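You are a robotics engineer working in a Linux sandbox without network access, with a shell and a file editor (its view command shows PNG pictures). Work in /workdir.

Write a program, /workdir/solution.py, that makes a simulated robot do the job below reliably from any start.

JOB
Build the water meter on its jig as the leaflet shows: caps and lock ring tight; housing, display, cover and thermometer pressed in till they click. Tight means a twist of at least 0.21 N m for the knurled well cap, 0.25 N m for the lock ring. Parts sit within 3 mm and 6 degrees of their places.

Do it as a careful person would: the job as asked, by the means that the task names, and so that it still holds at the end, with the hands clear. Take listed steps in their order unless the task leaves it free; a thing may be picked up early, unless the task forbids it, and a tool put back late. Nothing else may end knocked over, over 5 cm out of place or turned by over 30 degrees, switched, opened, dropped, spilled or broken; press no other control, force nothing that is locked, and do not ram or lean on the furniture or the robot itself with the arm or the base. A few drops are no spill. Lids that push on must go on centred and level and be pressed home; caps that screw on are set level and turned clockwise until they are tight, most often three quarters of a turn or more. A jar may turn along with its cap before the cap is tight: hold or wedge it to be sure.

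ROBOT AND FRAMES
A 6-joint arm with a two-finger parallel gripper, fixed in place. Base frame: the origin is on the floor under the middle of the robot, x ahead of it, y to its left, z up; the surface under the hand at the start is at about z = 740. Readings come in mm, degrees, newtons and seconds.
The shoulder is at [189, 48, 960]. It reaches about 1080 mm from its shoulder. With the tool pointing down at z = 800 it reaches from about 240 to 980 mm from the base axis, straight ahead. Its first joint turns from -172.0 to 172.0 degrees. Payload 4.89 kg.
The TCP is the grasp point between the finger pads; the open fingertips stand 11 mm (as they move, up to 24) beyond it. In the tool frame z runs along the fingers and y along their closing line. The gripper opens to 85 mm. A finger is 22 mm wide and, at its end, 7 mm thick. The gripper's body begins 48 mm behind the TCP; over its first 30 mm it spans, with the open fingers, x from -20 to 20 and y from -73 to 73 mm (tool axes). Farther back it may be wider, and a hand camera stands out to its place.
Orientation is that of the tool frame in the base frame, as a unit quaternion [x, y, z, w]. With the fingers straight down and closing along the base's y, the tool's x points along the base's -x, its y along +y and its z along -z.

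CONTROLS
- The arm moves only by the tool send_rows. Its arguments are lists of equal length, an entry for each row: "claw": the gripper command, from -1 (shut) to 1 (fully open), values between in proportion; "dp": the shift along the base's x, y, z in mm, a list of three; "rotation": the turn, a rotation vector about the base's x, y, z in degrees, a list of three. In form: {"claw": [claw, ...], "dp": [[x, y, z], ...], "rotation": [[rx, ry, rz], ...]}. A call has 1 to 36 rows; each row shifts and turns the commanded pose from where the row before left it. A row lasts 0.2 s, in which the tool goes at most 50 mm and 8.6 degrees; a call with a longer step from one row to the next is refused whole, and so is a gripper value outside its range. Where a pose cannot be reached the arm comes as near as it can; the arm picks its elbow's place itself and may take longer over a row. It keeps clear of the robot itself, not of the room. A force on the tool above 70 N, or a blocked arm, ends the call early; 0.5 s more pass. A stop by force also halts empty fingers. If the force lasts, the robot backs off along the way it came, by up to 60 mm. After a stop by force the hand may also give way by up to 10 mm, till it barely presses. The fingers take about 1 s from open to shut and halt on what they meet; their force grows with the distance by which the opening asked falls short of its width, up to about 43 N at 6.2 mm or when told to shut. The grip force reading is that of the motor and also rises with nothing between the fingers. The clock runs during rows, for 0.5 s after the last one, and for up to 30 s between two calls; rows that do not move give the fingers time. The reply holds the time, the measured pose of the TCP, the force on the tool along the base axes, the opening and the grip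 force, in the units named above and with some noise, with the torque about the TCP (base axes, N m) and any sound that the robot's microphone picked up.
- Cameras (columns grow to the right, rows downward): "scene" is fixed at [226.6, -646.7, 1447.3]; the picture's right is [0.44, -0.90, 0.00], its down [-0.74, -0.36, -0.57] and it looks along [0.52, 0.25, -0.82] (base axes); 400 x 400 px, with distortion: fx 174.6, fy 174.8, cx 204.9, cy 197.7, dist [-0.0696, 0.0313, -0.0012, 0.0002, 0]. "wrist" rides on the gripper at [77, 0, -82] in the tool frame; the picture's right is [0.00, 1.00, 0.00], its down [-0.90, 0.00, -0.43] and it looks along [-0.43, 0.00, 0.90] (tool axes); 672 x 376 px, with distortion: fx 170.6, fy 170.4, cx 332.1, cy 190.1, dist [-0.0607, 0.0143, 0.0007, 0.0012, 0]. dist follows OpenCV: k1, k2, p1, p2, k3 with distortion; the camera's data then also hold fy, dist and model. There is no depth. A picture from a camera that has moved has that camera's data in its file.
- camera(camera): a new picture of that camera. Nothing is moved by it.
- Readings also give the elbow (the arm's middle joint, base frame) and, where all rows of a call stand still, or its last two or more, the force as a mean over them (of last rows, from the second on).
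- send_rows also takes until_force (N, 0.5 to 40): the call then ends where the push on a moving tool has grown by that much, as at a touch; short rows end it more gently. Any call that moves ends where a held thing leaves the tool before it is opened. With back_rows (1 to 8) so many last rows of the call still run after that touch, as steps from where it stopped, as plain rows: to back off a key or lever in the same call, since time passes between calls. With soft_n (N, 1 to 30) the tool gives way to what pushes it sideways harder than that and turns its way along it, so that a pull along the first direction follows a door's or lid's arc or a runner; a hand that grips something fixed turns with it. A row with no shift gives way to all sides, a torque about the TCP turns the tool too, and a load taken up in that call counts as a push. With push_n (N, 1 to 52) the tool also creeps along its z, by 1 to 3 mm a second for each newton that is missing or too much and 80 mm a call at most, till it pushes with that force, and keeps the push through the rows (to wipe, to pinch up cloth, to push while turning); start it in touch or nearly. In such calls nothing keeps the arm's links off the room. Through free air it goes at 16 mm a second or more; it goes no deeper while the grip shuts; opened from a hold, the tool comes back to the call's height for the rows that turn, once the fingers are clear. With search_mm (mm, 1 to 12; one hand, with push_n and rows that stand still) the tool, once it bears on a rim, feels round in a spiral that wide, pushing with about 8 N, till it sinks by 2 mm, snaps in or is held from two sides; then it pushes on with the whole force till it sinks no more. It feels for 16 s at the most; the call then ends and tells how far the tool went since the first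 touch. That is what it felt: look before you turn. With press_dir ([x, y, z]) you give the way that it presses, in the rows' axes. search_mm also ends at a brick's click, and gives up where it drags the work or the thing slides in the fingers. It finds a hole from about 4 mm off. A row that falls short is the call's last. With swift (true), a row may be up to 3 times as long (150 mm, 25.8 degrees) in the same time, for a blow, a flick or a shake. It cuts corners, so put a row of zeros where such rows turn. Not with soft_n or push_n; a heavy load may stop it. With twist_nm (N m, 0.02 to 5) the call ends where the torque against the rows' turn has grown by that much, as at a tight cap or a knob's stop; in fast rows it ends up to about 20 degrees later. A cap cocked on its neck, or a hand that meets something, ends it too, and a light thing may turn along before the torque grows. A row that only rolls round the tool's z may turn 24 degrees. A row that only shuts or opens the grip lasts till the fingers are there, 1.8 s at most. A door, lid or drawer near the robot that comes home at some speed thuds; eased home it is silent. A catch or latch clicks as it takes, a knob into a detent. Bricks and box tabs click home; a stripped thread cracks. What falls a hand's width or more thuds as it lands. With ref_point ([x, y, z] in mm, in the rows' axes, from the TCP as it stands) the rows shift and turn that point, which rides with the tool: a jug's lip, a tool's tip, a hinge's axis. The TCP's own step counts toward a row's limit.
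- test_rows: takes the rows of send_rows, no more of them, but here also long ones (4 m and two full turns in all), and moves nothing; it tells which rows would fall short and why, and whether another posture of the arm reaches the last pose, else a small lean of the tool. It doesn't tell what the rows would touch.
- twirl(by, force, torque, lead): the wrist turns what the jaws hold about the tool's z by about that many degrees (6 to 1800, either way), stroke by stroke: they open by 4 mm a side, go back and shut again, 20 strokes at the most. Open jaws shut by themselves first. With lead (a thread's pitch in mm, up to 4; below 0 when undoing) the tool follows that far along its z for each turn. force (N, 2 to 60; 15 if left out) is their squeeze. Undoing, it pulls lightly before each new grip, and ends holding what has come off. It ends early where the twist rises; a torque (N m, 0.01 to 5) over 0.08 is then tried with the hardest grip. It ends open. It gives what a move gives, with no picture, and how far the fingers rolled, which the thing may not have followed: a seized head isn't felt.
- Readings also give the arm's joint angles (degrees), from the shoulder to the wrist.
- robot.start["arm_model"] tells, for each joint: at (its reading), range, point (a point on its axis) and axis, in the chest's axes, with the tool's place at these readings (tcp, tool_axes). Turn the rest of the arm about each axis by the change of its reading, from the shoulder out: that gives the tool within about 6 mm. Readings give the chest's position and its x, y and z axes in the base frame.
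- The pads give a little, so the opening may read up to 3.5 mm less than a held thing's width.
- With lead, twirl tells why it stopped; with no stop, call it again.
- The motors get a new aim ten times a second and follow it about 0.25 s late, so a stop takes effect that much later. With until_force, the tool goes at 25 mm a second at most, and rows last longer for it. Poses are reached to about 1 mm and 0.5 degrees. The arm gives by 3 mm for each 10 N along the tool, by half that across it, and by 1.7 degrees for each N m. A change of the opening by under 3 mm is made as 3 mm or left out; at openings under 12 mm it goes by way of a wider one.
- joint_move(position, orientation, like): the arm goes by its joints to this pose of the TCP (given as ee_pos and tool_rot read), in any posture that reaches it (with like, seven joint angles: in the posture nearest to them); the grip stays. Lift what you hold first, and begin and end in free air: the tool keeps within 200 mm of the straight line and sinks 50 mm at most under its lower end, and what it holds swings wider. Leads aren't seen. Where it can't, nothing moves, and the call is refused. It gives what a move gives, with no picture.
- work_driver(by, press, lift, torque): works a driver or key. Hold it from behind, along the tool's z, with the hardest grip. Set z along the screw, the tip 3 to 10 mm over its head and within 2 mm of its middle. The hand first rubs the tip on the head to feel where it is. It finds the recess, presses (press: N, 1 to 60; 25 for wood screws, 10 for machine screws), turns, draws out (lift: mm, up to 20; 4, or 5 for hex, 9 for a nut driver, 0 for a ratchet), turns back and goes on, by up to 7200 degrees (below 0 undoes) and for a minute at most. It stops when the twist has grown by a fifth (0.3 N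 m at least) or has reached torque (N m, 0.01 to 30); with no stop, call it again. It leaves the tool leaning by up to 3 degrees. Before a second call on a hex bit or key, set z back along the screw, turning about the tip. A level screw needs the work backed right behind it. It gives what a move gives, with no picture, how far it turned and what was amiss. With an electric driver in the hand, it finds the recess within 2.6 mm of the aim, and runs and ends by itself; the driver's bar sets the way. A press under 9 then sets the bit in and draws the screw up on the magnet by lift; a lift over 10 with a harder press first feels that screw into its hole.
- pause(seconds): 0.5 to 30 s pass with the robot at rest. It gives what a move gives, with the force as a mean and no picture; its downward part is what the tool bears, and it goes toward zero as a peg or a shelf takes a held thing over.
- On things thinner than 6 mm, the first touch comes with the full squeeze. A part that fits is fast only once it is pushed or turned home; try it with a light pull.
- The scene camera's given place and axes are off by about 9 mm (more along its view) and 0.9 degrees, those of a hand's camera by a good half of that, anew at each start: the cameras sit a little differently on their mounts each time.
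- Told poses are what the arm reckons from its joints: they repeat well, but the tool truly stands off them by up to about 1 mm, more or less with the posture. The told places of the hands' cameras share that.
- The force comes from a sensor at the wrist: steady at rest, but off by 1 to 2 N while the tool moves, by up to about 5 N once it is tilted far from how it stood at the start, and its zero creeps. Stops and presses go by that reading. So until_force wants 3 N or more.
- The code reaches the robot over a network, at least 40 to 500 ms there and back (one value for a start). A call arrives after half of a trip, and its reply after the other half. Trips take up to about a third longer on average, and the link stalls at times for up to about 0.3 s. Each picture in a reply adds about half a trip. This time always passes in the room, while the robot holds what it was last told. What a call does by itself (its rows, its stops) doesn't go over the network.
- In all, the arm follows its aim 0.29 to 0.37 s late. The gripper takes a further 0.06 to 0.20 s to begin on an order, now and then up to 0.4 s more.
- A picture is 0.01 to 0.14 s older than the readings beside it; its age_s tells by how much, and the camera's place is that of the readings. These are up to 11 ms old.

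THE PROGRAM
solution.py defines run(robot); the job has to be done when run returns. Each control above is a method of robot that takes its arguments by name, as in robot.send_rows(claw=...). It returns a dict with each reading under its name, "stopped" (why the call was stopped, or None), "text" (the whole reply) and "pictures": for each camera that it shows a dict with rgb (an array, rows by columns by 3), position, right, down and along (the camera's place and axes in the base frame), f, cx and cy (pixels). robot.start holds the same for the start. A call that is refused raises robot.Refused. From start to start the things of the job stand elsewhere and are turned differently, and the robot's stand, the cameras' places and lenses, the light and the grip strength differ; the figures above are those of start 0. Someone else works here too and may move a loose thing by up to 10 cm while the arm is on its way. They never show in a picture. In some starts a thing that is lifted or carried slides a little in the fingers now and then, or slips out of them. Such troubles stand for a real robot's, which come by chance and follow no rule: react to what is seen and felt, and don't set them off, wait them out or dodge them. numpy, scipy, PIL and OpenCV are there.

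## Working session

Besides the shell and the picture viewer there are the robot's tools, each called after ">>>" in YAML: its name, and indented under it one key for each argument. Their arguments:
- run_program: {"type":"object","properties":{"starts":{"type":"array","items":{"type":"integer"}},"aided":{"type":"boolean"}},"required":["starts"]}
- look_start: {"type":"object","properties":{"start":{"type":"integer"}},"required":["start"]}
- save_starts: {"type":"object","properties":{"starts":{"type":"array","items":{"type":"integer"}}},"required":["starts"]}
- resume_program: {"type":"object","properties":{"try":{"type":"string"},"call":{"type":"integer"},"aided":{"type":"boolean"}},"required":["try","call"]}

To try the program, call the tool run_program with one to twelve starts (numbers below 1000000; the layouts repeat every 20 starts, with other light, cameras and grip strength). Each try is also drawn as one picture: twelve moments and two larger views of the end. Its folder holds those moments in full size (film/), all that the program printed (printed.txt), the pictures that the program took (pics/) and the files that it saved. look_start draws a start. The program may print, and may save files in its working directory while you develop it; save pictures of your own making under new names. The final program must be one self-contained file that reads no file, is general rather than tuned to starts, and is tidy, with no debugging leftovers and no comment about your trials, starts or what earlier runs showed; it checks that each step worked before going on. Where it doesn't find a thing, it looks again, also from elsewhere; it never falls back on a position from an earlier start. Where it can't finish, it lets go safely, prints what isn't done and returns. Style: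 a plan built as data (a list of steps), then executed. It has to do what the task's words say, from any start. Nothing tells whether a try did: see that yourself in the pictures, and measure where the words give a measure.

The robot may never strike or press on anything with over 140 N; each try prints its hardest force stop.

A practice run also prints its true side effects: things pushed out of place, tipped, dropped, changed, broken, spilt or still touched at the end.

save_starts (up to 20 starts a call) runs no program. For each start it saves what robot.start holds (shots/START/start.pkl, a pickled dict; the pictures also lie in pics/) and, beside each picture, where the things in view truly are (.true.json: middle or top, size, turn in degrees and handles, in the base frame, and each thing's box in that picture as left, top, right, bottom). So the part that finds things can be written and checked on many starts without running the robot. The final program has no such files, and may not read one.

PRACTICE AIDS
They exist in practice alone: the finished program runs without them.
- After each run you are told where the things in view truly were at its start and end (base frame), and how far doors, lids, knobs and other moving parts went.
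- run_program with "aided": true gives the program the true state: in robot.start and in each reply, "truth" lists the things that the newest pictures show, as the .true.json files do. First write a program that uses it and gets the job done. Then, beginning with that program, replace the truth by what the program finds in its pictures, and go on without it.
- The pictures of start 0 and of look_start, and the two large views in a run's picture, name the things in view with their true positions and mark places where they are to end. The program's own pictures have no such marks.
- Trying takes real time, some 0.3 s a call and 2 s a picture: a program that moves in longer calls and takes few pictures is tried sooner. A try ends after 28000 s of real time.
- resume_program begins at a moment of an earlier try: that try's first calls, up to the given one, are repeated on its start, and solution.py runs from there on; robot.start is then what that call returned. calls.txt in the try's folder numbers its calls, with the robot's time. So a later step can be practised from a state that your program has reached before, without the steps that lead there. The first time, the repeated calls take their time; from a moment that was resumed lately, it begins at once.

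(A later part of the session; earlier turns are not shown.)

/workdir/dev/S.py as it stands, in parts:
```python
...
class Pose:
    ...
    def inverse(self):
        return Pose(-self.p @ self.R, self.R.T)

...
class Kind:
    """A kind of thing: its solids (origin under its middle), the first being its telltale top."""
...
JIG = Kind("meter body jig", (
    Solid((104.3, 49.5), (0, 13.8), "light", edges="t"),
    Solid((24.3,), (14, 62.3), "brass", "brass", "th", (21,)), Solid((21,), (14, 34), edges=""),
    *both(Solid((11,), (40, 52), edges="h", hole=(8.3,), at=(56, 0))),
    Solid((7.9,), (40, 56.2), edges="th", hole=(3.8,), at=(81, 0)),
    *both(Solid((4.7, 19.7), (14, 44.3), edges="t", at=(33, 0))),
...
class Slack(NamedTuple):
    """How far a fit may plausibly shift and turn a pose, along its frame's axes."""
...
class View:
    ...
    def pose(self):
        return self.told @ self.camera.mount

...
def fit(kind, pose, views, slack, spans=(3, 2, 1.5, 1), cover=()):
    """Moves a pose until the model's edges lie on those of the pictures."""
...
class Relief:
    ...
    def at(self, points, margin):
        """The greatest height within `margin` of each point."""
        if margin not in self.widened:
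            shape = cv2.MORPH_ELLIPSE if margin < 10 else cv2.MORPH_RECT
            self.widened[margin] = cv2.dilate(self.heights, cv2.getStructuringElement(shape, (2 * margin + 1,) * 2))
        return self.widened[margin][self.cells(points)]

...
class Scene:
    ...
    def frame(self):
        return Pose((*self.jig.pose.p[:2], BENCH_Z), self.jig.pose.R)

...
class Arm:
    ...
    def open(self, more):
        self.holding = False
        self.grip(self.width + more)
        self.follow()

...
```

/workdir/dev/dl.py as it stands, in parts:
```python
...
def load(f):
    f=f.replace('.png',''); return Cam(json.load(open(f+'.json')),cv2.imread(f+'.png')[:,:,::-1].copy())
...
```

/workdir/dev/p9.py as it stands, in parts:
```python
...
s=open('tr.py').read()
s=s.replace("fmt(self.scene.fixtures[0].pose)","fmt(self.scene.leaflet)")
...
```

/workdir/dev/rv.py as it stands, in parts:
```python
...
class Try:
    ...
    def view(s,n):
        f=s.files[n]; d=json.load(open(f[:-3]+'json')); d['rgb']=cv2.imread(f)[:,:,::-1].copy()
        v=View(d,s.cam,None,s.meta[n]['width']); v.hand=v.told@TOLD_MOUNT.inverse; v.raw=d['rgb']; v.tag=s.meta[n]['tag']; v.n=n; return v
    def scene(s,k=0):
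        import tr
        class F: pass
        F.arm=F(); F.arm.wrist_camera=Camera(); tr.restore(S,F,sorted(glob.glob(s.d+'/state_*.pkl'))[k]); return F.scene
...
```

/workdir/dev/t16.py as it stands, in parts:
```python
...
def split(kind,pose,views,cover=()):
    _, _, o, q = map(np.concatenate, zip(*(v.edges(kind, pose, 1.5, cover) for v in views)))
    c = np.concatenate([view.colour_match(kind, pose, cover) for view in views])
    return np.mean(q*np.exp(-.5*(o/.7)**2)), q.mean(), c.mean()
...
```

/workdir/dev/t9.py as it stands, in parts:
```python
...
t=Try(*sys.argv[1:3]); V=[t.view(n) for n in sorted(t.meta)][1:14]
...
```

View /workdir/dev/a.png

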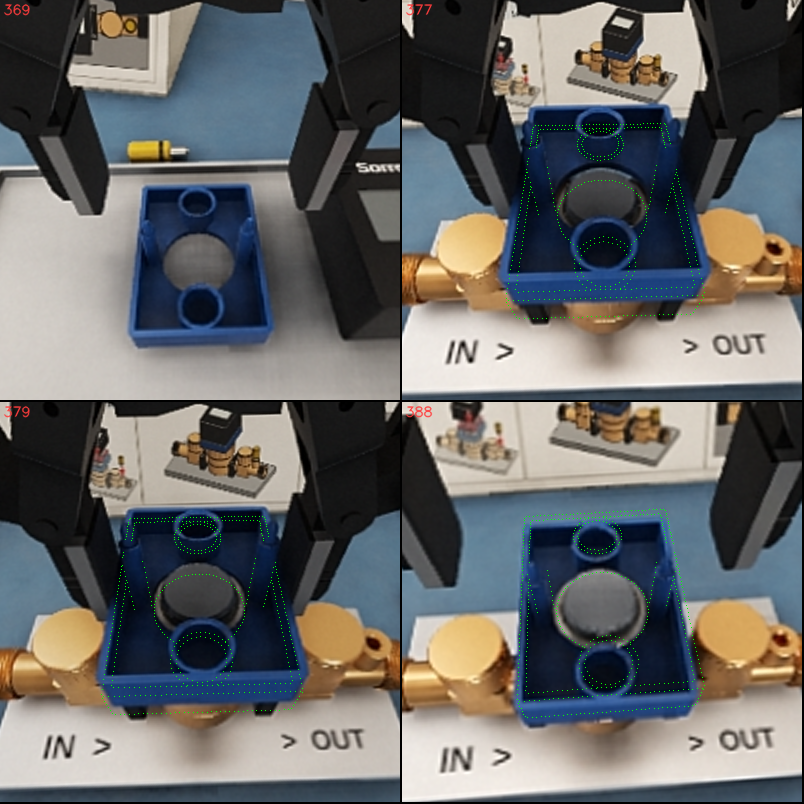

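```bash
cd /workdir/runs; for f in 019*/trace.txt 020*/trace.txt 021*/trace.txt; do grep -n -B3 -A3 "search_mm" $f | grep -E "#[0-9]+ t|==" | sed "s#^#${f:0:12} #" | cut -c1-230; done | grep -B1 -A1 search_mm | head -90; grep -c "==" 021*/trace.txt | head -3
```

```text
019_start140 254:  #173 t418.8 12r push_n=8.5 search_mm=4 [ 1.   0.6 86.5] F [ 1.7  1.3 -0.2] Tz 0.0 w 38.0 q 0 STOP row 12: it sank and bears again, or is held from tw stopped in row 12: it sank and bears again, or is held from t
019_start140 255- #174 t420.4 3r [ 1.   0.6 86.5] F [0.6 0.4 0.1] Tz -0.02 w 52.4 q 0 
019_start140 257-  #175 t421.8 3r [  0.9   0.5 131.4] F [ 0.5  0.  -0.3] Tz -0.03 w 52.4 q 0 
019_start140 453:  #301 t692.2 12r push_n=7.6 search_mm=4 [  0.1  -1.  103.6] F [ 1.  -0.1  1. ] Tz -0.02 w 58.0 q 1 STOP row 12: it sank and bears again, or is held from tw stopped in row 12: it sank and bears again, or is held f
019_start140 455-  #302 t694.2 3r [  0.1  -1.  103.7] F [ 1.1 -0.1  0.2] Tz -0.01 w 58.0 q 1 
019_start140 456-  #303 t696.6 8r push_n=13.6 [  0.   -0.8 103.4] F [-0.8  2.4 12.9] Tz -0.01 w 58.0 q 1 
019_start147 253:  #172 t454.9 12r push_n=8.6 search_mm=4 [ 0.8 -1.6 87.9] F [1.7 0.2 1. ] Tz -0.01 w 37.9 q 5 STOP row 12: it sank and bears again, or is held from tw stopped in row 12: it sank and bears again, or is held from tw
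019_start147 254- #173 t456.9 3r [ 0.7 -1.7 87.9] F [ 1.1 -0.3  0.4] Tz -0.01 w 52.0 q 5 
019_start147 256-  #174 t458.5 3r [  1.   -1.4 133. ] F [ 0.3 -0.4  0.2] Tz -0.01 w 52.0 q 5 
019_start147 481:  #317 t788.7 12r push_n=8.7 search_mm=4 [  0.6  26.1 123.2] F [2.1 0.3 0.3] Tz 0.01 w 14.4 q 6 STOP row 12: it sank and bears again, or is held from tw stopped in row 12: it sank and bears again, or is held from 
019_start147 482- #318 t790.7 3r [  0.6  26.1 123.2] F [0.7 0.1 0.2] Tz 0.0 w 28.1 q 6 
019_start147 484-  #319 t792.2 3r [  0.6  26.1 168.5] F [ 0.4 -0.2  0.2] Tz -0.02 w 28.1 q 6 
019_start147 511:  #334 t825.3 12r push_n=8.2 search_mm=4 [  0.8 -28.9 123.2] F [ 2.1 -0.9  0.5] Tz 0.0 w 14.4 q 6 STOP row 12: it sank and bears again, or is held from tw stopped in row 12: it sank and bears again, or is held fro
019_start147 512- #335 t827.3 3r [  0.8 -28.9 123.2] F [ 0.6 -0.7  0.1] Tz 0.0 w 28.1 q 6 
019_start147 514-  #336 t828.9 3r [  0.5 -28.7 168.3] F [ 0.5 -0.4  0.3] Tz -0.01 w 28.1 q 6 
019_start148 305:  #211 t551.1 12r push_n=8.1 search_mm=4 [ 1.2 -1.2 86.5] F [ 1.  -0.1 -0.4] Tz 0.0 w 38.4 q 0 STOP row 12: it sank and bears again, or is held from tw stopped in row 12: it sank and bears again, or is held from t
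019_start148 306- #212 t552.9 3r [ 1.  -1.2 86.5] F [ 0.3 -0.5 -0.1] Tz 0.0 w 52.9 q 0 
019_start148 308-  #213 t554.2 3r [  1.2  -1.2 131.2] F [-0.2 -0.4 -0.2] Tz -0.03 w 52.9 q 0 
019_start149 321:  #207 t548.6 12r push_n=8.2 search_mm=4 [55.9  0.6 93.6] F [-1.9 -0.1  6.3] Tz -0.01 w 30.0 q -74 
019_start149 372:  #237 t625.9 12r push_n=7.9 search_mm=4 [56.2 -3.9 92.8] F [ 3.3 -1.8  6.6] Tz -0.02 w 30.0 q -75 
019_start149 423:  #267 t703.5 12r push_n=7.8 search_mm=4 [55.3  0.3 94.8] F [-2.1 -0.8  8.4] Tz 0.0 w 30.0 q -74 
019_start150 105:  #56 t179.9 12r push_n=6.7 search_mm=4 [-55.5  -1.2  77.9] F [ 0.3 -0.2 -0.4] Tz 0.0 w 14.9 q 6 STOP row 12: it sank and bears again, or is held from tw stopped in row 12: it sank and bears again, or is held from
019_start150 106- #57 t181.9 3r [-55.5  -1.2  77.9] F [-0.5 -0.3 -0.6] Tz -0.01 w 28.9 q 6 
019_start150 108-  #58 t183.4 3r [-55.5  -1.1 123.6] F [-0.1  0.  -0.9] Tz 0.0 w 28.9 q 6 
019_start153 271:  #184 t458.1 12r push_n=8.5 search_mm=4 [-0.6  1.5 87.1] F [-1.2 -0.3  1.1] Tz 0.0 w 38.1 q 4 STOP row 12: it sank and bears again, or is held from tw stopped in row 12: it sank and bears again, or is held from t
019_start153 272- #185 t459.9 3r [-0.6  1.5 87.1] F [ 0.  -0.2  0.4] Tz -0.01 w 52.4 q 4 
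019_start153 274-  #186 t461.2 3r [ -0.5   1.5 131.7] F [ 0.2 -0.3 -0.1] Tz -0.01 w 52.4 q 4 
019_start154 247:  #155 t411.3 12r push_n=7.5 search_mm=4 [56.7  0.2 94.4] F [ 0.1 -1.   6.5] Tz 0.0 w 30.7 q -75 
019_start154 298:  #185 t489.3 12r push_n=7.6 search_mm=4 [55.6  1.2 93.7] F [-2.4  0.2  6.4] Tz 0.0 w 30.7 q -74 
019_start154 349:  #215 t567.5 12r push_n=6.9 search_mm=4 [55.8  0.4 94.8] F [0.3 1.5 5. ] Tz 0.02 w 30.7 q -75 
019_start154 400:  #245 t641.0 12r push_n=7.5 search_mm=4 [55.   0.5 93.9] F [-1.5  0.1  7.1] Tz 0.0 w 30.4 q -74 
019_start154 451:  #275 t717.2 12r push_n=6.8 search_mm=4 [55.4  0.4 95.1] F [ 0.4 -0.6  6.4] Tz -0.01 w 29.9 q -75 
019_start154 502:  #305 t794.6 12r push_n=7.3 search_mm=4 [55.1  1.  95.1] F [-1.6 -0.9  6.8] Tz -0.02 w 29.9 q -73 
019_start156 268-   #181 t462.9 16r until_force=4 [  0.2  -0.8 130.4] F [ 1.2 -0.1  0.4] Tz -0.04 w 12.0 q -3 STOP row 6: the force on the tool changed by as much as 
019_start156 270-  #182 t466.2 12r push_n=5.4 soft_n=1 [  0.7  -0.2 129.7] F [ 1.4 -0.7  5.5] Tz -0.03 w 12.0 q -3 
019_start156 271:  #183 t478.5 12r push_n=7.4 search_mm=4 [-0.1  2.7 96.7] F [1.1 0.1 0.8] Tz -0.03 w 12.0 q -4 STOP row 12: it sank and bears again, or is held from tw stopped in row 12: it sank and bears again, or is held from t
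019_start156 272- #184 t480.4 3r [-0.2  2.8 96.7] F [1.2 0.4 0.1] Tz -0.02 w 26.0 q -4 
019_start156 274-  #185 t482.0 3r [ -0.2   2.5 141.7] F [ 0.9 -0.4 -0.3] Tz -0.04 w 26.0 q -4 
019_start156 589:  #384 t923.2 12r push_n=7.9 search_mm=4 [ -1.6  -1.7 153. ] F [ 2.5 -0.1  2.4] Tz -0.05 w 30.0 q 87 STOP row 12: it sank and bears again, or is held from tw stopped in row 12: it sank and bears again, or is held 
019_start157 381:  #256 t819.9 12r push_n=8.5 search_mm=4 [-0.9 -0.6 84.9] F [-2.8 -1.4  8.5] Tz -0.03 w 38.1 q 3 
019_start157 382- #257 t822.3 8r push_n=2.5 [-1.4 -1.1 84.8] F [-2.8 -0.4  3.6] Tz 0.05 w 38.1 q 3 
019_start157 383- #258 t824.7 3r [-1.3 -1.1 84.8] F [0.3 0.5 0.7] Tz 0.02 w 51.9 q 3 
019_start157 546:  #361 t1063.1 12r push_n=8.2 search_mm=4 [  0.2  -1.4 104.2] F [0.9 1.  1.2] Tz 0.05 w 33.9 q 1 STOP row 12: it sank and bears again, or is held from tw stopped in row 12: it sank and bears again, or is held from
019_start157 547- #362 t1064.8 3r [  0.2  -1.3 104.3] F [0.9 1.1 1. ] Tz 0.03 w 40.8 q 1 
019_start157 549-  #363 t1066.3 3r [  0.4  -1.4 149.3] F [0.5 0.9 0. ] Tz 0.01 w 40.8 q 1 
019_start157 575:  #377 t1097.4 12r push_n=8.2 search_mm=4 [  0.2  -1.3 103.7] F [0.7 1.2 2.8] Tz 0.03 w 57.9 q 0 STOP row 12: it sank and bears again, or is held from tw stopped in row 12: it sank and bears again, or is held from
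019_start157 577-  #378 t1099.1 3r [  0.2  -1.2 103.8] F [0.7 0.8 1.1] Tz 0.04 w 57.9 q 0 
019_start157 578-  #379 t1101.6 8r push_n=14.2 [ -0.2  -0.8 102.9] F [-1.9  3.7 15.5] Tz 0.03 w 57.9 q 0 
019_start157 831:  #539 t1449.0 12r push_n=8.5 search_mm=4 [  0.2  -1.5 140.3] F [1.3 1.9 1.1] Tz 0.03 w 16.8 q -89 STOP row 12: it sank and bears again, or is held from tw stopped in row 12: it sank and bears again, or is held fr
019_start157 832- #540 t1450.7 3r [  0.2  -1.4 140.3] F [0.8 2.1 0.2] Tz 0.03 w 31.2 q -89 
019_start157 834-  #541 t1452.2 3r [  0.2  -1.6 185.3] F [ 1.1  1.8 -0.4] Tz 0.0 w 31.2 q -89 
020_start170 361:  #231 t580.7 12r push_n=8.6 search_mm=4 [  0.1   0.8 118.5] F [0.  0.2 8.3] Tz -0.01 w 17.9 q 2 
020_start170 876:  #558 t1434.1 12r push_n=8.7 search_mm=4 [ -1.  -27.2 122.4] F [ 0.2 -0.7  0.5] Tz -0.01 w 14.4 q 2 STOP row 12: it sank and bears again, or is held from tw stopped in row 12: it sank and bears again, or is held 
020_start170 877- #559 t1435.9 3r [ -1.  -27.2 122.4] F [-0.3  0.5  0.5] Tz -0.02 w 28.5 q 2 
020_start170 879-  #560 t1437.3 3r [ -0.8 -27.1 167.1] F [-0.4  0.5  0.3] Tz -0.02 w 28.5 q 2 
021_start161 869:  #542 t1277.6 12r push_n=7.2 search_mm=4 [  0.5  -1.1 104.8] F [ 0.   0.1 -0.3] Tz 0.0 w 33.3 q -4 STOP row 12: it sank and bears again, or is held from tw stopped in row 12: it sank and bears again, or is held f
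021_start161 870- #543 t1279.5 3r [  0.5  -1.  104.8] F [ 0.1 -0.1 -0.6] Tz 0.01 w 40.9 q -4 
021_start161 872-  #544 t1280.8 3r [  0.5  -1.  149.6] F [ 0.6 -0.3 -1.2] Tz -0.01 w 40.9 q -4 
021_start163 531:  #329 t757.3 12r push_n=7.9 search_mm=4 [-0.3 -2.1 85.7] F [-1.  -0.6 -0.4] Tz 0.0 w 38.4 q -5 STOP row 12: it sank and bears again, or is held from tw stopped in row 12: it sank and bears again, or is held from 
021_start163 532- #330 t758.9 3r [-0.3 -2.1 85.7] F [-0.8  0.  -0.1] Tz 0.0 w 52.7 q -5 
021_start163 534-  #331 t760.2 3r [ -0.4  -1.9 131.4] F [-0.3 -0.3 -0.6] Tz -0.01 w 52.7 q -5 
021_start163 766:  #473 t1054.8 12r push_n=7.9 search_mm=4 [  0.9  -0.3 103.4] F [-0.2 -0.1  1.4] Tz 0.01 w 58.1 q -4 STOP row 12: it sank and bears again, or is held from tw stopped in row 12: it sank and bears again, or is held 
021_start163 768-  #474 t1056.3 3r [  0.9  -0.3 103.5] F [-0.5  0.   0.5] Tz 0.0 w 58.1 q -4 
021_start163 769-  #475 t1058.6 8r push_n=13.9 [  0.7   0.2 103.2] F [-2.   2.7 14.1] Tz 0.01 w 58.1 q -4 
021_start164 623:  #389 t899.9 12r push_n=7.9 search_mm=4 [ 0.7  0.5 87.8] F [ 1.  -1.   0.9] Tz 0.0 w 38.1 q -2 STOP row 12: it sank and bears again, or is held from tw stopped in row 12: it sank and bears again, or is held from 
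021_start164 624- #390 t901.6 3r [ 0.7  0.5 87.8] F [ 0.6 -0.6  0.2] Tz 0.0 w 51.8 q -2 
021_start164 626-  #391 t902.9 3r [  0.7   0.4 133.1] F [ 0.3  0.  -0.2] Tz 0.0 w 51.8 q -2 
021_start168 219:  #126 t306.4 12r push_n=8.8 search_mm=4 [58.9 -0.2 77.2] F [ 0.4 -0.6  0.5] Tz 0.03 w 14.8 q 86 STOP row 12: it sank and bears again, or is held from tw stopped in row 12: it sank and bears again, or is held from
021_start168 220- #127 t308.1 3r [58.5 -0.1 77.3] F [ 0.6 -0.4  0.3] Tz 0.02 w 28.9 q 86 
021_start168 222-  #128 t309.5 3r [ 58.6  -0.2 122.7] F [ 0.1  0.2 -0.3] Tz 0.01 w 28.9 q 86 
021_start170 165:  #91 t196.5 12r push_n=8.2 search_mm=4 [-56.5  -0.2  84.1] F [-0.1  0.8  2.2] Tz -0.02 w 30.7 q 51 STOP row 12: it sank and bears again, or is held from tw stopped in row 12: it sank and bears again, or is held f
021_start175 816:  #514 t1172.9 12r push_n=7.5 search_mm=4 [ -0.3   1.6 109. ] F [-0.5 -1.6 -0.7] Tz 0.01 w 58.1 q 5 STOP row 12: it sank and bears again, or is held from tw stopped in row 12: it sank and bears again, or is held f
021_start175 818-  #515 t1174.4 3r [ -0.3   1.6 109.1] F [-0.4 -1.6 -0.3] Tz 0.0 w 58.1 q 5 
--
021_start176 1028-  #641 t1641.0 12r push_n=7.1 soft_n=1 [ -0.3 -11.4 100.4] F [0.  0.3 1.7] Tz 0.08 w 38.3 q -2 
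021_start176 1029:  #642 t1658.4 12r push_n=9.1 search_mm=4 [ 1.4 -9.5 97.7] F [ 3.7 13.   8.7] Tz 0.23 w 38.0 q 0 
021_start176 1093:  #677 t1758.3 12r push_n=9.1 search_mm=4 [  1.1   0.9 100.7] F [-0.4  3.9  7.4] Tz 0.11 w 37.6 q -8 
021_start161/trace.txt:18
021_start162/trace.txt:5
021_start163/trace.txt:18
```

```bash
cd /workdir/dev; python3 - <<'E'
from rv import *
import glob
for d in sorted(glob.glob('../runs/02[01]_start*')+glob.glob('../runs/019_start*')):
    try: m=pickle.load(open(d+'/meta.pkl','rb'))
    except Exception as e: continue
    J=[(e['n'],t['centre'],t['yaw']) for e in m['meta'] for t in e['truth'] if t['name']=='meter body jig']
    if not J: continue
    a=np.array([j[1][:2] for j in J],float); dd=np.linalg.norm(a-a[0],axis=1)
    T={}
    for nm in ('head parts tray','wet parts tray'):
        b=np.array([list(t['centre'][:2])+[t['yaw']] for e in m['meta'] for t in e['truth'] if t['name']==nm],float); T[nm[:4]]=(b[-1]-b[0]).round(1)
    print(d[-12:],a[0],(m['jig'][0][:2]-a[0]).round(1),'max move',dd.max().round(1),'yaw',J[0][2],J[-1][2],T)
E
```

```text
019_start140 [ 633. -371.] [-0.6 -1. ] max move 1.0 yaw -135.0 -135.0 {'head': array([0., 0., 0.]), 'wet ': array([0., 0., 0.])}
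019_start144 [ 668. -407.] [0.7 1.1] max move 0.0 yaw -135.0 -135.0 {'head': array([0., 0., 0.]), 'wet ': array([0., 0., 0.])}
019_start147 [ 597. -265.] [-0.3  0.7] max move 1.0 yaw -135.0 -135.0 {'head': array([0., 0., 0.]), 'wet ': array([0., 0., 0.])}
019_start148 [ 633. -371.] [-0.7  0. ] max move 1.0 yaw -135.0 -135.0 {'head': array([0., 0., 0.]), 'wet ': array([0., 0., 0.])}
019_start150 [ 562. -301.] [-0.2  0.2] max move 0.0 yaw -135.0 -135.0 {'head': array([0., 0., 0.]), 'wet ': array([0., 0., 0.])}
019_start153 [ 668. -336.] [ 0.2 -0.2] max move 1.0 yaw -135.0 -135.0 {'head': array([0., 0., 0.]), 'wet ': array([0., 0., 0.])}
019_start156 [ 598. -406.] [0.4 0.3] max move 0.0 yaw -135.0 -135.0 {'head': array([0., 0., 0.]), 'wet ': array([0., 0., 0.])}
019_start157 [ 526. -265.] [-0.3 -0.4] max move 0.0 yaw -135.0 -135.0 {'head': array([ 0., -1.,  0.]), 'wet ': array([0., 0., 0.])}
019_start159 [ 774. -301.] [0.5 0.1] max move 0.0 yaw -135.0 -135.0 {'head': array([0., 0., 0.]), 'wet ': array([0., 0., 0.])}
020_start164 [ 668. -407.] [1.  0.2] max move 0.0 yaw -135.0 -135.0 {'head': array([0., 0., 0.]), 'wet ': array([0., 0., 0.])}
020_start166 [ 633. -230.] [-0.9  0.2] max move 0.0 yaw -135.0 -135.0 {'head': array([0., 0., 0.]), 'wet ': array([0., 0., 0.])}
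020_start170 [ 562. -300.] [-0.7 -0.2] max move 0.0 yaw -135.0 -135.0 {'head': array([0., 0., 0.]), 'wet ': array([0., 0., 0.])}
020_start171 [ 598. -194.] [ 0.2 -0. ] max move 0.0 yaw -135.0 -135.0 {'head': array([0., 0., 0.]), 'wet ': array([0., 0., 0.])}
020_start173 [ 668. -336.] [-0.7  0.3] max move 0.0 yaw -135.0 -135.0 {'head': array([0., 0., 0.]), 'wet ': array([0., 0., 0.])}
020_start175 [ 668. -336.] [ 0.1 -0.3] max move 0.0 yaw -135.0 -135.0 {'head': array([0., 0., 0.]), 'wet ': array([0., 0., 0.])}
020_start176 [ 598. -407.] [0.  0.6] max move 0.0 yaw -135.0 -135.0 {'head': array([0., 0., 0.]), 'wet ': array([0., 0., 0.])}
020_start179 [ 774. -301.] [0.8 0.4] max move 1.0 yaw -135.0 -135.0 {'head': array([0., 0., 0.]), 'wet ': array([0., 1., 0.])}
021_start163 [ 527. -336.] [-0.3  0.3] max move 1.0 yaw -135.0 -135.0 {'head': array([0., 0., 0.]), 'wet ': array([1., 1., 0.])}
021_start164 [ 668. -407.] [0.9 0.2] max move 0.0 yaw -135.0 -135.0 {'head': array([0., 0., 0.]), 'wet ': array([0., 0., 0.])}
021_start166 [ 632. -230.] [0.  0.1] max move 0.0 yaw -135.0 -135.0 {'head': array([ 13., -11.,  -4.]), 'wet ': array([0., 0., 0.])}Traceback (most recent call last):
  File "<stdin>", line 11, in <module>
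IndexError: index -1 is out of bounds for axis 0 with size 0
```

```bash
cd /workdir/dev; cat > t65.py <<'E'
from rv import *
import collections
def assembly(parts,frame):
    sol=list(JIG.solids)
    for p in parts:
        x,y,z=frame.inverse(p.pose.p)
        sol+=[s._replace(z=(s.z[0]+z,s.z[1]+z),at=(s.at[0]+round(x,1),s.at[1]+round(y,1))) for s in p.kind.solids]
    return Kind('meter',tuple(sol),period=360)
res=collections.defaultdict(list)
for start in (161,164,166,171,173,163):
    t=Try(21,start); states=sorted(glob.glob(t.d+'/state_*.pkl'))
    for k in range(1,len(states)):
        n=int(states[k][-8:-4]); 
        cands=[m for m in t.meta if m<=n and t.meta[m]['tag'].endswith('check')]
        if not cands or n-cands[-1]>12: continue
        sc=t.scene(k); v=t.view(cands[-1]); seated=[p for p in sc.parts if p.seated]; name=t.meta[cands[-1]]['tag'].split()[0]
        cover=[(p.kind.solids,p.pose) for p in seated]
        row=[]
        for d in (0*X,):
            p0=sc.jig.pose+d
            a=sc.frame.inverse@fit(JIG,p0,[v],Slack((3,3,0),(0,0,1)),(5,3,2,1.5,1),cover)
            b=sc.frame.inverse@fit(assembly(seated,sc.frame),p0,[v],Slack((3,3,0),(0,0,1)),(5,3,2,1.5,1))
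            c=sc.frame.inverse@fit(assembly(seated,sc.frame),p0+sc.frame.R@(1.5,-2.5,0),[v],Slack((3,3,0),(0,0,1)),(5,3,2,1.5,1))
            e=sc.frame.inverse@fit(JIG,p0+sc.frame.R@(1.5,-2.5,0),[v],Slack((3,3,0),(0,0,1)),(5,3,2,1.5,1),cover)
            res[name].append([*a.p[:2],a.yaw,*e.p[:2],*b.p[:2],b.yaw,*c.p[:2]])
for k,v in res.items():
    v=np.array(v); print(f'{k:12s}',len(v),'mean',v.mean(0).round(1),'max',np.abs(v).max(0).round(1))
E
python3 t65.py
```

```text
strainer     6 mean [ 0.  -0.2  0.1  0.  -0.2  0.  -0.2  0.1  0.  -0.2] max [0.1 0.5 0.2 0.1 0.5 0.1 0.5 0.2 0.1 0.5]
cartridge    6 mean [ 0.4  0.1  0.   0.4  0.1  0.4  0.1 -0.   0.5  0.1] max [0.7 0.6 0.2 0.7 0.6 0.7 0.6 0.2 0.7 0.6]
cap          12 mean [ 0.1 -0.2 -0.   0.1 -0.2  0.1 -0.2 -0.   0.1 -0.2] max [0.6 0.8 0.6 0.6 0.8 0.6 0.8 0.6 0.6 0.8]
chamber      6 mean [-0.  -0.4 -0.1 -0.  -0.4 -0.1 -0.2 -0.1 -0.1 -0.2] max [0.8 1.8 0.7 0.8 1.8 0.9 1.8 0.7 0.9 1.8]
impeller     6 mean [ 0.1 -0.3 -0.1  0.1 -0.3  0.1 -0.1 -0.1  0.1 -0.1] max [0.6 1.2 0.5 0.6 1.2 0.5 0.9 0.5 0.5 0.9]
seal         6 mean [ 0.1 -0.3 -0.1  0.1 -0.3  0.  -0.1 -0.1  0.  -0.1] max [0.4 0.9 0.6 0.4 0.9 0.6 0.6 0.6 0.6 0.6]
magnet       5 mean [ 0.1 -0.5 -0.1  0.1 -0.5 -0.  -0.2 -0.1 -0.  -0.2] max [0.5 1.  0.5 0.5 1.  0.7 0.8 0.5 0.7 0.8]
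bell         6 mean [ 0.2 -0.3 -0.   0.2 -0.3  0.1 -0.1 -0.   0.1 -0.1] max [0.5 1.2 0.5 0.5 1.2 0.6 0.7 0.5 0.6 0.7]
ring         12 mean [ 0.  -0.3 -0.   0.1 -0.3  0.  -0.2 -0.   0.  -0.2] max [0.6 1.2 0.6 0.6 1.2 0.6 1.  0.6 0.6 1. ]
housing      6 mean [ 0.1 -0.3 -0.1  0.1 -0.3  0.1 -0.  -0.1  0.1 -0. ] max [0.5 1.2 0.5 0.5 1.3 0.5 0.8 0.5 0.5 0.8]
cell         11 mean [-0.  -0.4 -0.1  0.  -0.4 -0.  -0.1 -0.1 -0.  -0.1] max [0.7 1.6 0.6 0.7 1.6 0.7 0.6 0.5 0.7 0.6]
board        6 mean [ 0.1  0.2 -0.1  0.1  0.2  0.   0.1  0.   0.   0.1] max [0.9 1.  0.7 0.9 1.  0.7 0.6 0.4 0.7 0.6]
block        6 mean [ 0.1 -0.5 -0.1  0.1 -0.5  0.   0.   0.1  0.   0. ] max [0.6 1.2 0.6 0.6 1.3 0.4 0.8 0.3 0.4 0.8]
thermometer  6 mean [ 0.3  0.  -0.1  0.3  0.  -0.1  0.3 -0.2 -0.1  0.3] max [0.8 0.8 0.5 0.8 0.8 0.8 0.8 0.6 0.8 0.8]
cover        12 mean [ 0.1 -0.4 -0.1  0.1 -0.4  0.  -0.  -0.1  0.  -0. ] max [0.3 1.2 0.6 0.3 1.2 0.4 0.6 0.5 0.4 0.6]
```

```bash
cd /workdir/dev; cat src/f_grasps.py; cat tv.sh dw.sh; python3 - <<'E'
import pickle,numpy as np
m=pickle.load(open('../runs/021_start166/meta.pkl','rb')); last=None
for e in m['meta']:
    for t in e['truth']:
        if t['name']=='head parts tray' and (t['centre'],t['yaw'])!=last: last=(t['centre'],t['yaw']); print(e['n'],e['tag'],last)
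E
```

```text
# ---------------------------------------------------------------- choosing grasps

BITE = 4                    # how far the fingertips reach past the spot that they hold
SHALLOW_BITE = 1            # where there is no room for more
PAD_SPOTS = ((0, 0), (7, 2.3), (-7, 2.3))       # how far aside on the pads that spot may lie, with the cost
STEEPEST = 66               # the hand's greatest lean
# Room round the fingers, the most first: (opening beyond the part's width, margin outside, cost).
LEEWAYS = ((14, 6, 0), (10, 4, 1), (7, 2, 3), (5, 1, 7), (2.5, 1, 16))
# The costs of setting a part down once more on its way, and of a shallow grasp.
DETOURS = {"seat": 0, "standing": 7, "lying": 12, "aside": 45}
SHALLOW_COST = 12


class Grasp(NamedTuple):
    cost: float
    held: Pose              # the part in the tool frame
    width: float


class Stance(NamedTuple):
    """A pose of the hand round a part, with the opening that there is room for."""
    cost: float = np.inf
    hand: Pose = None
    opening: float = 0


class Move(NamedTuple):
    cost: float = np.inf
    grasp: Grasp = None
    pick: Stance = None
    place: Stance = None


@lru_cache(maxsize=None)
def grasps(kind, shallow, straight):
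    """The ways of holding a part, the best first; with `straight`, only those along its axis."""
    result = []
    for rank, hold in enumerate(kind.holds):
        leans = (0,) if straight else range(-165, 181, 15)
        spots, yaws = PAD_SPOTS[:1] if straight else PAD_SPOTS, (0, 180) if kind.marks else (0,)
        for lean, (aside, penalty), yaw in product((0,) if hold.turn == ENDWISE else leans, spots, yaws):
            pad = Pose((aside, 0, tip_depth(hold.width) - (SHALLOW_BITE if shallow else BITE)))
            hand = Pose(Z * hold.level, turn(hold.turn) @ pointing(yaw, lean)) @ pad.inverse
            if distance(kind.solids, hand(hand_points(hold.width + 3))).min() > 0.3:
                result.append(Grasp(2 * rank + penalty + abs(lean) / 20, hand.inverse, hold.width))
    return sorted(result, key=lambda grasp: grasp.cost)


def twins(kind, pose):
    """The poses that put a part in the same place, as far as it matters."""
    if not kind.period:
        axis = pose.R[:, 2]
        level = unit(np.cross(Z, axis) + 1e-6 * np.cross(axis, X))
        pose = Pose(pose.p, np.c_[np.cross(level, axis), level, axis])
    return [pose @ Pose(yaw=yaw) for yaw in range(0, 360, 360 if kind.marks else kind.period or 15)]


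def awkwardness(hand, relief):
    """What a pose of the hand costs for its leans and its turn; infinite if the arm can't take it."""
    lean, slope = angle_between(hand.R[:, 2], -Z), abs(hand.R[2, 1])
    if lean > STEEPEST or slope > 0.45:
        return np.inf
    posture, lifted = Posture(hand), Posture(hand + 90 * Z)
    if not (REACH[0] < posture.stretch < REACH[1] and lifted.stretch < REACH[1] + 8 and posture.roll < 155):
        return np.inf
    if relief.by_wall(hand.p, *posture.joints) or relief.gap(posture.joints, 50) < 55:
        return np.inf
    return (lean / 25) ** 2 + 10 * slope + (posture.roll / 110) ** 2


def best_stance(grasp, poses, relief, limit=np.inf, shunned=()):
    """The best stance, if one costs less than `limit`, for holding a part in one of the poses."""
    hands = [pose @ grasp.held.inverse for pose in poses]
    costs = [awkwardness(hand, relief) + sum(8 for R in shunned if np.linalg.norm(turn_of(hand.R @ R.T)) < 40)
             for hand in hands]
    best = Stance()
    for index, (more, margin, penalty) in product(np.argsort(costs), LEEWAYS):
        if costs[index] + penalty < min(best.cost, limit):
            opening = min(85, grasp.width + more)
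            if all(relief.gap(hands[index](hand_points(width)), margin) > 0.6 for width in (opening, grasp.width)):
                best = Stance(costs[index] + penalty, hands[index], opening)
    return best


def best_move(options, starts, goals, relief, limit, shunned):
    """The cheapest of the grasps that has room both at one of the starts and at one of the goals."""
    best = Move(limit)
    for grasp in options:
        if grasp.cost < best.cost:
            pick = best_stance(grasp, starts, relief, best.cost - grasp.cost, shunned)
            if pick.hand:
                place = best_stance(grasp, goals, relief, best.cost - grasp.cost - pick.cost)
                if place.hand:
                    best = Move(grasp.cost + pick.cost + place.cost, grasp, pick, place)
    return best


def shoves(kind, pose, relief):
    """The level shifts by which a part could be pushed, with their costs: best into the open and inward."""
    core, inward = pose(kind.core), unit(relief.frame(Y * -150) - pose.p)
    core = core[core[:, 2] <= np.median(core[:, 2])]
    for way, length in product(COMPASS, (40, 20)):
        grazing = max(np.mean(relief.at(core + way * s, 0) > core[:, 2]) for s in range(10, length + 1, 10))
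        crowding = sum(relief.at(core + way * length, margin).mean() - BENCH_Z for margin in (9, 20))
        if grazing < 0.15:
            yield way * length, 30 * grazing + crowding / 8 - length / 10 * (1 + 2 * way @ inward)


def best_shove(kind, pose, relief, bare):
    """Where the shut fingers can come down beside a part, and the shift that then pushes it best.

    `relief` holds the part and `bare` does not. Both are None if the part is boxed in.
    """
    core, middle, fingers = pose(kind.core), pose(Z * kind.height / 2), hand_points(0)
    leans = [0 * Z, *(angle * way for angle, way in product((20, 40), COMPASS[::2]))]
    best, least = (None, None), np.inf
    for shift, cost in sorted(shoves(kind, pose, bare), key=lambda shove: shove[1]):
        way = unit(shift)
        rear = middle + way * np.min((core - middle) @ way)
        for back, aside, lean, yaw in product((12, 16, 22), (0, -6, 6, -12, 12), leans, range(0, 360, 30)):
            total = cost + (back + 2 * abs(aside)) / 5
            if total < least:
                hand = Pose(R=turn(lean) @ pointing(yaw))
                hand += rear - back * way + aside * np.cross(Z, way) - hand(Z * tip_depth(0))
                hand += Z * (core[:, 2].min() + 1 - hand(fingers)[:, 2].min())
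                total += awkwardness(hand, relief)
                if total < least and relief.gap(hand(fingers), 1) > 0.6 and all(
                        bare.gap(hand(fingers) + share * shift, 1) > 0.6 for share in (0.25, 0.5, 0.75, 1)):
                    best, least = (hand, shift), total
    return best


def parking_poses(kind, pose, frame, relief):
    """Poses on the free bench in front of the jig: standing, lying along the pipe, or just as in `pose`."""
    spots = level_grid(frame @ Pose((0, -140, 0)), (80, 50), 10).reshape(-1, 3)
    crowding = sum(relief.at(spots, margin) - BENCH_Z for margin in (20, 35, 50, 65))
    spot = Pose(spots[np.argmin(crowding + np.linalg.norm(spots - spots.mean(0), axis=1) / 20)], frame.R)
    yaws = range(-90, 91, 30) if kind.marks else range(0, 360, 15)
    standing = [spot @ Pose(yaw=yaw) for yaw in yaws if kind.stands]
    rests = [kind.resting(sign * np.array(topple)) for topple in kind.topples if max(topple) < 120
             for sign in ((1, -1) if kind.marks else (1,))]
    lying = [twin for rest, yaw in product(rests, (-20, 0, 20, 160, 180, 200))
             for twin in twins(kind, spot @ Pose(yaw=yaw - heading(rest.R[:, 2])) @ rest)]
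    aside = [twin for yaw in range(0, 360, 45)
             for twin in twins(kind, spot @ Pose(yaw=yaw) @ kind.resting(turn_of(pose.R)))]
    return {"standing": standing, "lying": lying, "aside": aside}
#!/bin/sh
# tv.sh run start [from-regex] [lines]
cut -c1-190 /workdir/runs/$1_start$2/trace.txt | grep -v "^ *#[0-9]* t.* [0-9]*r \[.*w 8[45]" | grep -v "pic$" | awk -v p="${3:-.}" '$0~p{f=1} f' | head -${4:-60}
#!/bin/sh
# dw.sh run start from-call lines : verdict lines only
awk -v n="#$3" '$1==n{f=1} f' /workdir/runs/$1_start$2/trace.txt | grep -v "^ *#\|look_round\|^ *search\|^ *pick\|assign>0...$\|<.* 0\.[01][0-9] \[" | awk '!s[$0]++' | sed 's/knurled well //; s/non-return //; s/mesh //; s/sealing //; s/  */ /g' | head -${4:-12} | cut -c1-130
38  look_round ([394.0, -406.0, 748.0], -133.0)
565 ring look_round ([407.0, -417.0, 748.0], -137.0)
```

```bash
cd /workdir/dev; grep -n "shove\|!!\|==" ../runs/021_start166/trace.txt | sed -n '8,40p' | cut -c1-100 | tr '\n' '|'; echo; awk '/== drive magnet/{f=1} f' ../runs/021_start166/trace.txt | grep -v "pic$" | grep -v "[0-9]r \[.*w 8[45]" | cut -c1-170 | head -70
```

```text
476:== impeller real 2608 cpu 119 rss 319|490:   !! it slipped out of the fingers|535:== bowl seal real 2747 cpu 127 rss 319|565:== drive magnet real 2855 cpu 128 rss 319|580:   !! it slipped out of the fingers|764: shove|814:== sealing bell real 3907 cpu 208 rss 339|836:== lock ring real 3980 cpu 208 rss 339|884:== shield ring real 4599 cpu 209 rss 339|891:  !! it is not where it was|928:== head housing real 4766 cpu 221 rss 339|935:  !! it is not where it was|963:   !! it slipped out of the fingers|1004:== lithium cell real 5076 cpu 243 rss 339|1027:== lithium cell real 5141 cpu 244 rss 339|1053:== meter circuit board real 5223 cpu 244 rss 339|1060: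  !! it is not where it was|1097:== display block real 5337 cpu 248 rss 339|1104:  !! it is not where it was|1149:== plug-in thermometer real 5641 cpu 256 rss 339|1156:  !! it is not where it was|1226:== head cover real 6020 cpu 274 rss 339|1239:  !! it is not where it was|1266:   !! it slipped out of the fingers|
== drive magnet real 2855 cpu 128 rss 319
 plan -> c1.1 g0.0 w17.2 [lean0 yaw-60 +14]->[lean0 yaw15 +10] False seat
 pick
  #357 t927.7 21r [ 264.7 -113.5   86. ] F [ 0.8 -0.2 -0.3] Tz -0.01 w 31.2 q 40 
  #358 t929.2 2r [ 264.2 -112.    55.2] F [ 0.7 -0.4 -0.4] Tz 0.03 w 31.2 q 40 
  #359 pic TRUE [ 263.9 -112.4][ 4. 13.] y-88 t0
  hover <drive magnet 0.41 [ 263.8 -112.1    4. ] y0 t0.0> moved [ 0.5  0.2 -0. ]
  #360 t931.0 2r [ 264.1 -112.2   39.6] F [ 0.5 -0.7  0.5] Tz 0.03 w 31.2 q 40 
  #361 t932.6 3r until_force=5 [ 263.4 -111.9   29.8] F [ 0.4 -0.9  0. ] Tz 0.03 w 31.2 q 40 
  #362 t934.6 3r [ 263.3 -111.9   29.8] F [ 0.6 -0.6  0.1] Tz 0.02 w 18.0 q 40 
 insert
  lower
   #363 t936.2 3r [ 263.1 -111.9   87.6] F [ 0.5 -0.5 -0.5] Tz 0.0 w 18.0 q 40 
   #364 t941.8 12r [  0.5  -0.7 131.9] F [ 0.2 -0.4 -0.6] Tz 0.04 w 12.9 q -5 STOP row 10: the held thing left the tool (practice drop
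   !! it slipped out of the fingers
 look_round
  #366 pic TRUE [ 150.  -103.2][-1. 20.] y-152 t90
  #368 pic TRUE [ 150.  -103.2][-1. 20.] y-152 t90
  #370 pic TRUE [ 150.  -103.2][-1. 20.] y-152 t90
 sight_in_seat -> <drive magnet 0.06 [-0.2 -1.  84.7] y0 t1.1>
 assign>0.38
     <drive magnet 0.13 [-7.9 -7.8 89.7] y-2 t16.0>
     <drive magnet 0.13 [ 9.4 -8.1 88.8] y1 t13.7>
     <drive magnet 0.10 [-24.8  -8.8  69.5] y-0 t7.5>
 search
  look_round
   #372 pic TRUE [ 150.  -103.2][-1. 20.] y-152 t90
   #375 pic TRUE [ 150.  -103.2][-1. 20.] y-152 t90
   #377 pic TRUE [ 150.  -103.2][-1. 20.] y-152 t90
  assign>0.50
      <drive magnet 0.16 [-112.7   -3.4   36.3] y1 t4.2>
      <drive magnet 0.11 [-127.2   -4.8   54.1] y-0 t4.8>
      <drive magnet 0.09 [-112.5   -1.6   -0. ] y-0 t0.0>
  look_round
   #379 pic TRUE [ 150.  -103.2][-1. 20.] y-152 t90
   #381 pic TRUE [ 150.  -103.2][-1. 20.] y-152 t90
   #383 pic TRUE [ 150.  -103.2][-1. 20.] y-152 t90
  assign>0.50
      <drive magnet 0.16 [-112.7   -3.4   36.3] y1 t4.2>
      <drive magnet 0.13 [ 123.1 -107.    20.7] y0 t25.4>
      <drive magnet 0.11 [-127.2   -4.8   54.1] y-0 t4.8>
  look_round
   #385 pic TRUE [ 150.  -103.2][-1. 20.] y-152 t90
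   #387 pic TRUE [ 150.  -103.2][-1. 20.] y-152 t90
   #389 pic TRUE [ 150.  -103.2][-1. 20.] y-152 t90
  assign>0.50
      <drive magnet 0.16 [-112.7   -3.4   36.3] y1 t4.2>
      <drive magnet 0.13 [ 123.1 -107.    20.7] y0 t25.4>
      <drive magnet 0.13 [ 99.7 -20.8  76.9] y-0 t7.0>
  assign>0.38
      <drive magnet 0.32 [148.7 -99.    9. ] y-67 t90.0>
      <drive magnet 0.16 [-112.7   -3.4   36.3] y1 t4.2>
      <drive magnet 0.13 [ 123.1 -107.    20.7] y0 t25.4>
 search_bench
  #391 pic TRUE [ 150.  -103.2][-1. 20.] y-152 t90
  #393 pic TRUE [ 150.  -103.2][-1. 20.] y-152 t90
  #395 pic TRUE [ 150.  -103.2][-1. 20.] y-152 t90
  #397 pic TRUE [ 150.  -103.2][-1. 20.] y-152 t90
  #399 pic TRUE [ 150.  -103.2][-1. 20.] y-152 t90
  #401 pic TRUE [ 150.  -103.2][-1. 20.] y-152 t90
  #403 pic TRUE [ 150.  -103.2][-1. 20.] y-152 t90
  #405 pic TRUE [ 150.  -103.2][-1. 20.] y-152 t90
  #407 pic TRUE [ 150.  -103.2][-1. 20.] y-152 t90
  #409 pic TRUE [ 150.  -103.2][-1. 20.] y-152 t90
  #411 pic TRUE [ 150.  -103.2][-1. 20.] y-152 t90
  #413 pic TRUE [ 150.  -103.2][-1. 20.] y-152 t90
  #415 pic TRUE [ 150.  -103.2][-1. 20.] y-152 t90
  search
   look_round
    #418 pic TRUE [ 150.  -103.2][-1. 20.] y-152 t90
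```

```bash
cd /workdir/dev; sed -n '755,812p' ../runs/021_start166/trace.txt | grep -v "pic$" | cut -c1-190 | grep -v "^ *<" | head -40; cat t50.py
```

```text
   assign>0.38
  assign>0.22 magnet:0.32
 plan -> None None None
 shove
  #476 t1248.4 23r [ 150.6 -131.9   75.7] F [0.5 0.1 0.3] Tz 0.01 w 84.9 q -25 
  #477 t1249.7 2r [ 152.8 -131.6   60.1] F [0.1 0.3 1. ] Tz 0.03 w 84.9 q -24 
  #478 t1252.5 3r [ 152.7 -131.7   60.2] F [0.3 0.2 1.3] Tz 0.03 w 0.0 q -24 
  #479 t1255.1 8r until_force=5 [ 153.1 -132.6   30.2] F [-0.4  0.5  4. ] Tz 0.05 w 0.0 q -25 
  #480 t1258.1 10r until_force=8 [142.  -93.9  29.9] F [-0.2  0.4  0.9] Tz 0.02 w 0.0 q -22 
  #481 t1259.4 2r [143.3 -96.3  30.1] F [0.2 0.2 0.2] Tz 0.02 w 0.0 q -22 
  look_round
   #482 t1261.1 3r [143.3 -96.2  88.3] F [-0.3 -0.1  0.3] Tz 0.03 w 0.0 q -22 
   #483 t1265.2 16r [182.3 -56.6  88.4] F [-0.2  1.7  0. ] Tz 0.07 w 85.2 q 72 
   #484 pic TRUE [143.6 -72.7][0. 9.] y173 t0
   #485 t1269.7 15r [142.5 -29.5  82.1] F [-0.7  0.8  0.6] Tz 0.02 w 85.2 q -4 
   #486 pic TRUE [143.6 -72.7][0. 9.] y173 t0
   #487 t1271.6 2r [142.3 -29.3  87.4] F [-0.5  0.7  0.1] Tz 0.02 w 85.2 q -4 
   #488 t1275.6 15r [102.4 -58.   76.8] F [-0.3 -2.1  0.3] Tz 0.18 w 85.2 q -82 
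   #489 pic TRUE [143.6 -72.7][0. 9.] y173 t0
  assign>0.22 magnet:0.38
 plan -> c5.3 g2.3 w17.2 [lean5 yaw75 +10]->[lean0 yaw15 +10] True seat
 pick
  #490 t1289.4 2r [102.6 -58.2  88.5] F [-0.1 -1.   0.3] Tz 0.12 w 85.2 q -82 
  #491 t1291.5 6r [136.2 -68.7  87.5] F [ 0.4 -0.3  0.1] Tz -0.01 w 27.3 q -76 
  #492 t1293.0 2r [136.4 -68.   53.7] F [-0.2 -0.7  0.4] Tz 0.02 w 27.3 q -76 
  #493 pic TRUE [143.6 -72.7][0. 9.] y173 t0
  hover <drive magnet 0.23 [145.1 -73.3   0.3] y0 t5.7> moved [-0.2 -0.  -0.1]
  #494 t1294.9 2r [136.4 -69.3  38.6] F [ 0.3 -0.6  0.5] Tz 0.03 w 27.3 q -76 
  #495 t1296.5 3r until_force=5 [136.4 -68.7  29.1] F [ 0.4 -0.5  0.4] Tz 0.03 w 27.3 q -76 
  #496 t1299.3 3r [136.3 -68.6  29.3] F [ 0.  -0.1  3.1] Tz 0.02 w 18.0 q -76 
 insert
  lower
   #497 t1300.9 3r [136.2 -69.4  92.2] F [-0.2 -0.5  0.1] Tz -0.01 w 18.0 q -76 
   #498 t1303.9 10r [ -2.1   6.8 136. ] F [-0.3 -0.9  0.3] Tz 0.02 w 17.7 q -5 
   #499 t1305.2 2r [ -1.7   7.  132.4] F [-0.3 -0.5  0.5] Tz 0.02 w 17.7 q -5 
   #500 t1307.8 8r until_force=4 [ -2.    6.9 114.6] F [ 0.2 -0.6  1. ] Tz 0.03 w 17.7 q -5 STOP row 8: the force on the tool changed by as much as 
  height 0.4
 #501 t1309.7 3r [ -2.    7.  114.6] F [ 0.  -0.8  0.5] Tz 0.02 w 27.9 q -5 
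 check
  #502 t1311.2 3r [ -1.7   7.2 159.3] F [ 0.2 -0.3  0.1] Tz 0.01 w 27.9 q -5 
"""offline recovery of drops: t50.py [what] start:KIND:call ...   what: l(eads) i(nspect) p(lan) c(rops)"""
from rv import *
import time,types
np.set_printoptions(precision=0,suppress=True)
def case(a,run=20):
    a=a.split(':')
    if len(a)==4: run=int(a.pop(0))
    s,name,n=a; n=int(n); k=getattr(S,name); t=Try(run,s)
    st=sorted(glob.glob(t.d+'/state_*.pkl')); i=max(i for i,f in enumerate(st) if int(f[-8:-4])<=n); sc=t.scene(i)
    V0=[t.view(m) for m,e in t.meta.items() if e['tag'].strip()=='take_bearings'][:14]; sc.leaflet.pose=centred(sc.leaflet.pose,V0)
    loose=[p for p in sc.parts if p.kind is k and not p.seated]; step=[x for x in PLAN if x.kind is k][-len(loose)]
    part=max(loose,key=lambda p:bool(p.pose)); part.pose=None
    end=min([int(f[-8:-4]) for f in st if int(f[-8:-4])>n]+[n+120,])
    T=[x for m,e in t.meta.items() if n<m<min(end,n+60) for x in e['truth'] if x['name']==k.name and all(np.linalg.norm(p.middle-x['centre'])>12 for p in sc.parts if p.kind is k and p.pose)]
    true=T[0] if T else None
    ns=[m for m,e in t.meta.items() if n<m<end and e['tag'].endswith('look_round')]; G=[ns[j:j+3] for j in range(0,len(ns)-2,3)]
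    sweep=[m for m,e in t.meta.items() if n<m<end and e['tag'].endswith('search_bench')][:13]
    aim=lambda g:np.array(json.load(open(t.files[g[1]][:-3]+'json'))['position'])+sc.frame.R@np.array([0,65,0])
    return types.SimpleNamespace(t=t,sc=sc,k=k,part=part,step=step,true=true,G=G,sweep=sweep,aim=aim,s=s)
def planner(c):
    F=Fitter.__new__(Fitter); F.scene=c.sc; F.load=None
    def shove(p):
        r=best_shove(p.kind,p.pose,c.sc.relief(),c.sc.relief(p))
        if r:
            print('| shove',c.sc.frame.inverse(r[0](Z*24)),'lean',round(angle_between(r[0].R[:,2],-Z)),r[1]@c.sc.frame.R,end=' '); p.pose+=r[1]*.8; F.shove=lambda p:0; m,way=F.plan(p,c.step,[],[]); print('then',show(m),way,end=' ')
    F.shove=shove; return F
def show(m): 
    h=lambda s:f'lean{angle_between(s.hand.R[:,2],-Z):.0f} +{s.opening-m.grasp.width:.0f}'
    return f'c{m.cost:.1f} g{m.grasp.cost:.1f} w{m.grasp.width} [{h(m.pick)}]->[{h(m.place)}]'
if __name__=='__main__':
  what=sys.argv[1]; ims=[]
  for a in sys.argv[2:]:
    c=case(a); sc,k,t=c.sc,c.k,c.t; C=np.array(c.true['centre']); t0=time.time()
    print(a,'true',sc.frame.inverse(C),c.true['tilt'],end=' ')
    if 'l' in what:
        for name,ns,frame,half in (('near',c.G[0],Pose((*c.aim(c.G[0])[:2],BENCH_Z),sc.frame.R),(130,130)),('sweep',c.sweep,sc.bench,BENCH_HALF)):
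            if not ns: continue
            V=[t.view(m) for m in ns]; H=[*(sc.upright_finds(k,V,frame,half) if k.stands else ()),*sc.toppled_finds(k,V,frame,half)]
            print('|',name,[round(np.linalg.norm((p-C)[:2])) for p in sc.leads(H,3)],end=' ')
    if 'i' in what:
        g=min(c.G,key=lambda g:np.linalg.norm((c.aim(g)-C)[:2])); V=[t.view(m) for m in g]; off=np.linalg.norm((c.aim(g)-C)[:2])
        F=sc.inspect(k,c.aim(g) if off<35 else C,V)
        print(f'| #{g[0]} off{off:.0f}',*[f'| {f.score:.2f} e{np.linalg.norm(f.middle-C):.0f} t{f.pose.tilt:.0f}' for f in F[:3]],end=' ')
        if F and 'c' in what: ims+=[label(crop(v,C,110,110/200,[(k,F[0].pose)],up=Z),f'{c.s} {g[0]}') for v in V]
        if F and 'p' in what:
            c.part.pose=F[0].pose; pickle.dump((F[0].pose.p,F[0].pose.R),open(f'/tmp/pose_{a}.pkl','wb'))
    elif 'p' in what: c.part.pose=Pose(*pickle.load(open(f'/tmp/pose_{a}.pkl','rb')))
    if c.part.pose:
        try: m,way=planner(c).plan(c.part,c.step,[],[]); print('| plan',show(m),way,end=' ')
        except Trouble as e: print('|',e,end=' ')
    print(f'{time.time()-t0:.0f}s',flush=True)
  if ims: dl.save('a.png',dl.grid(ims,6))
```

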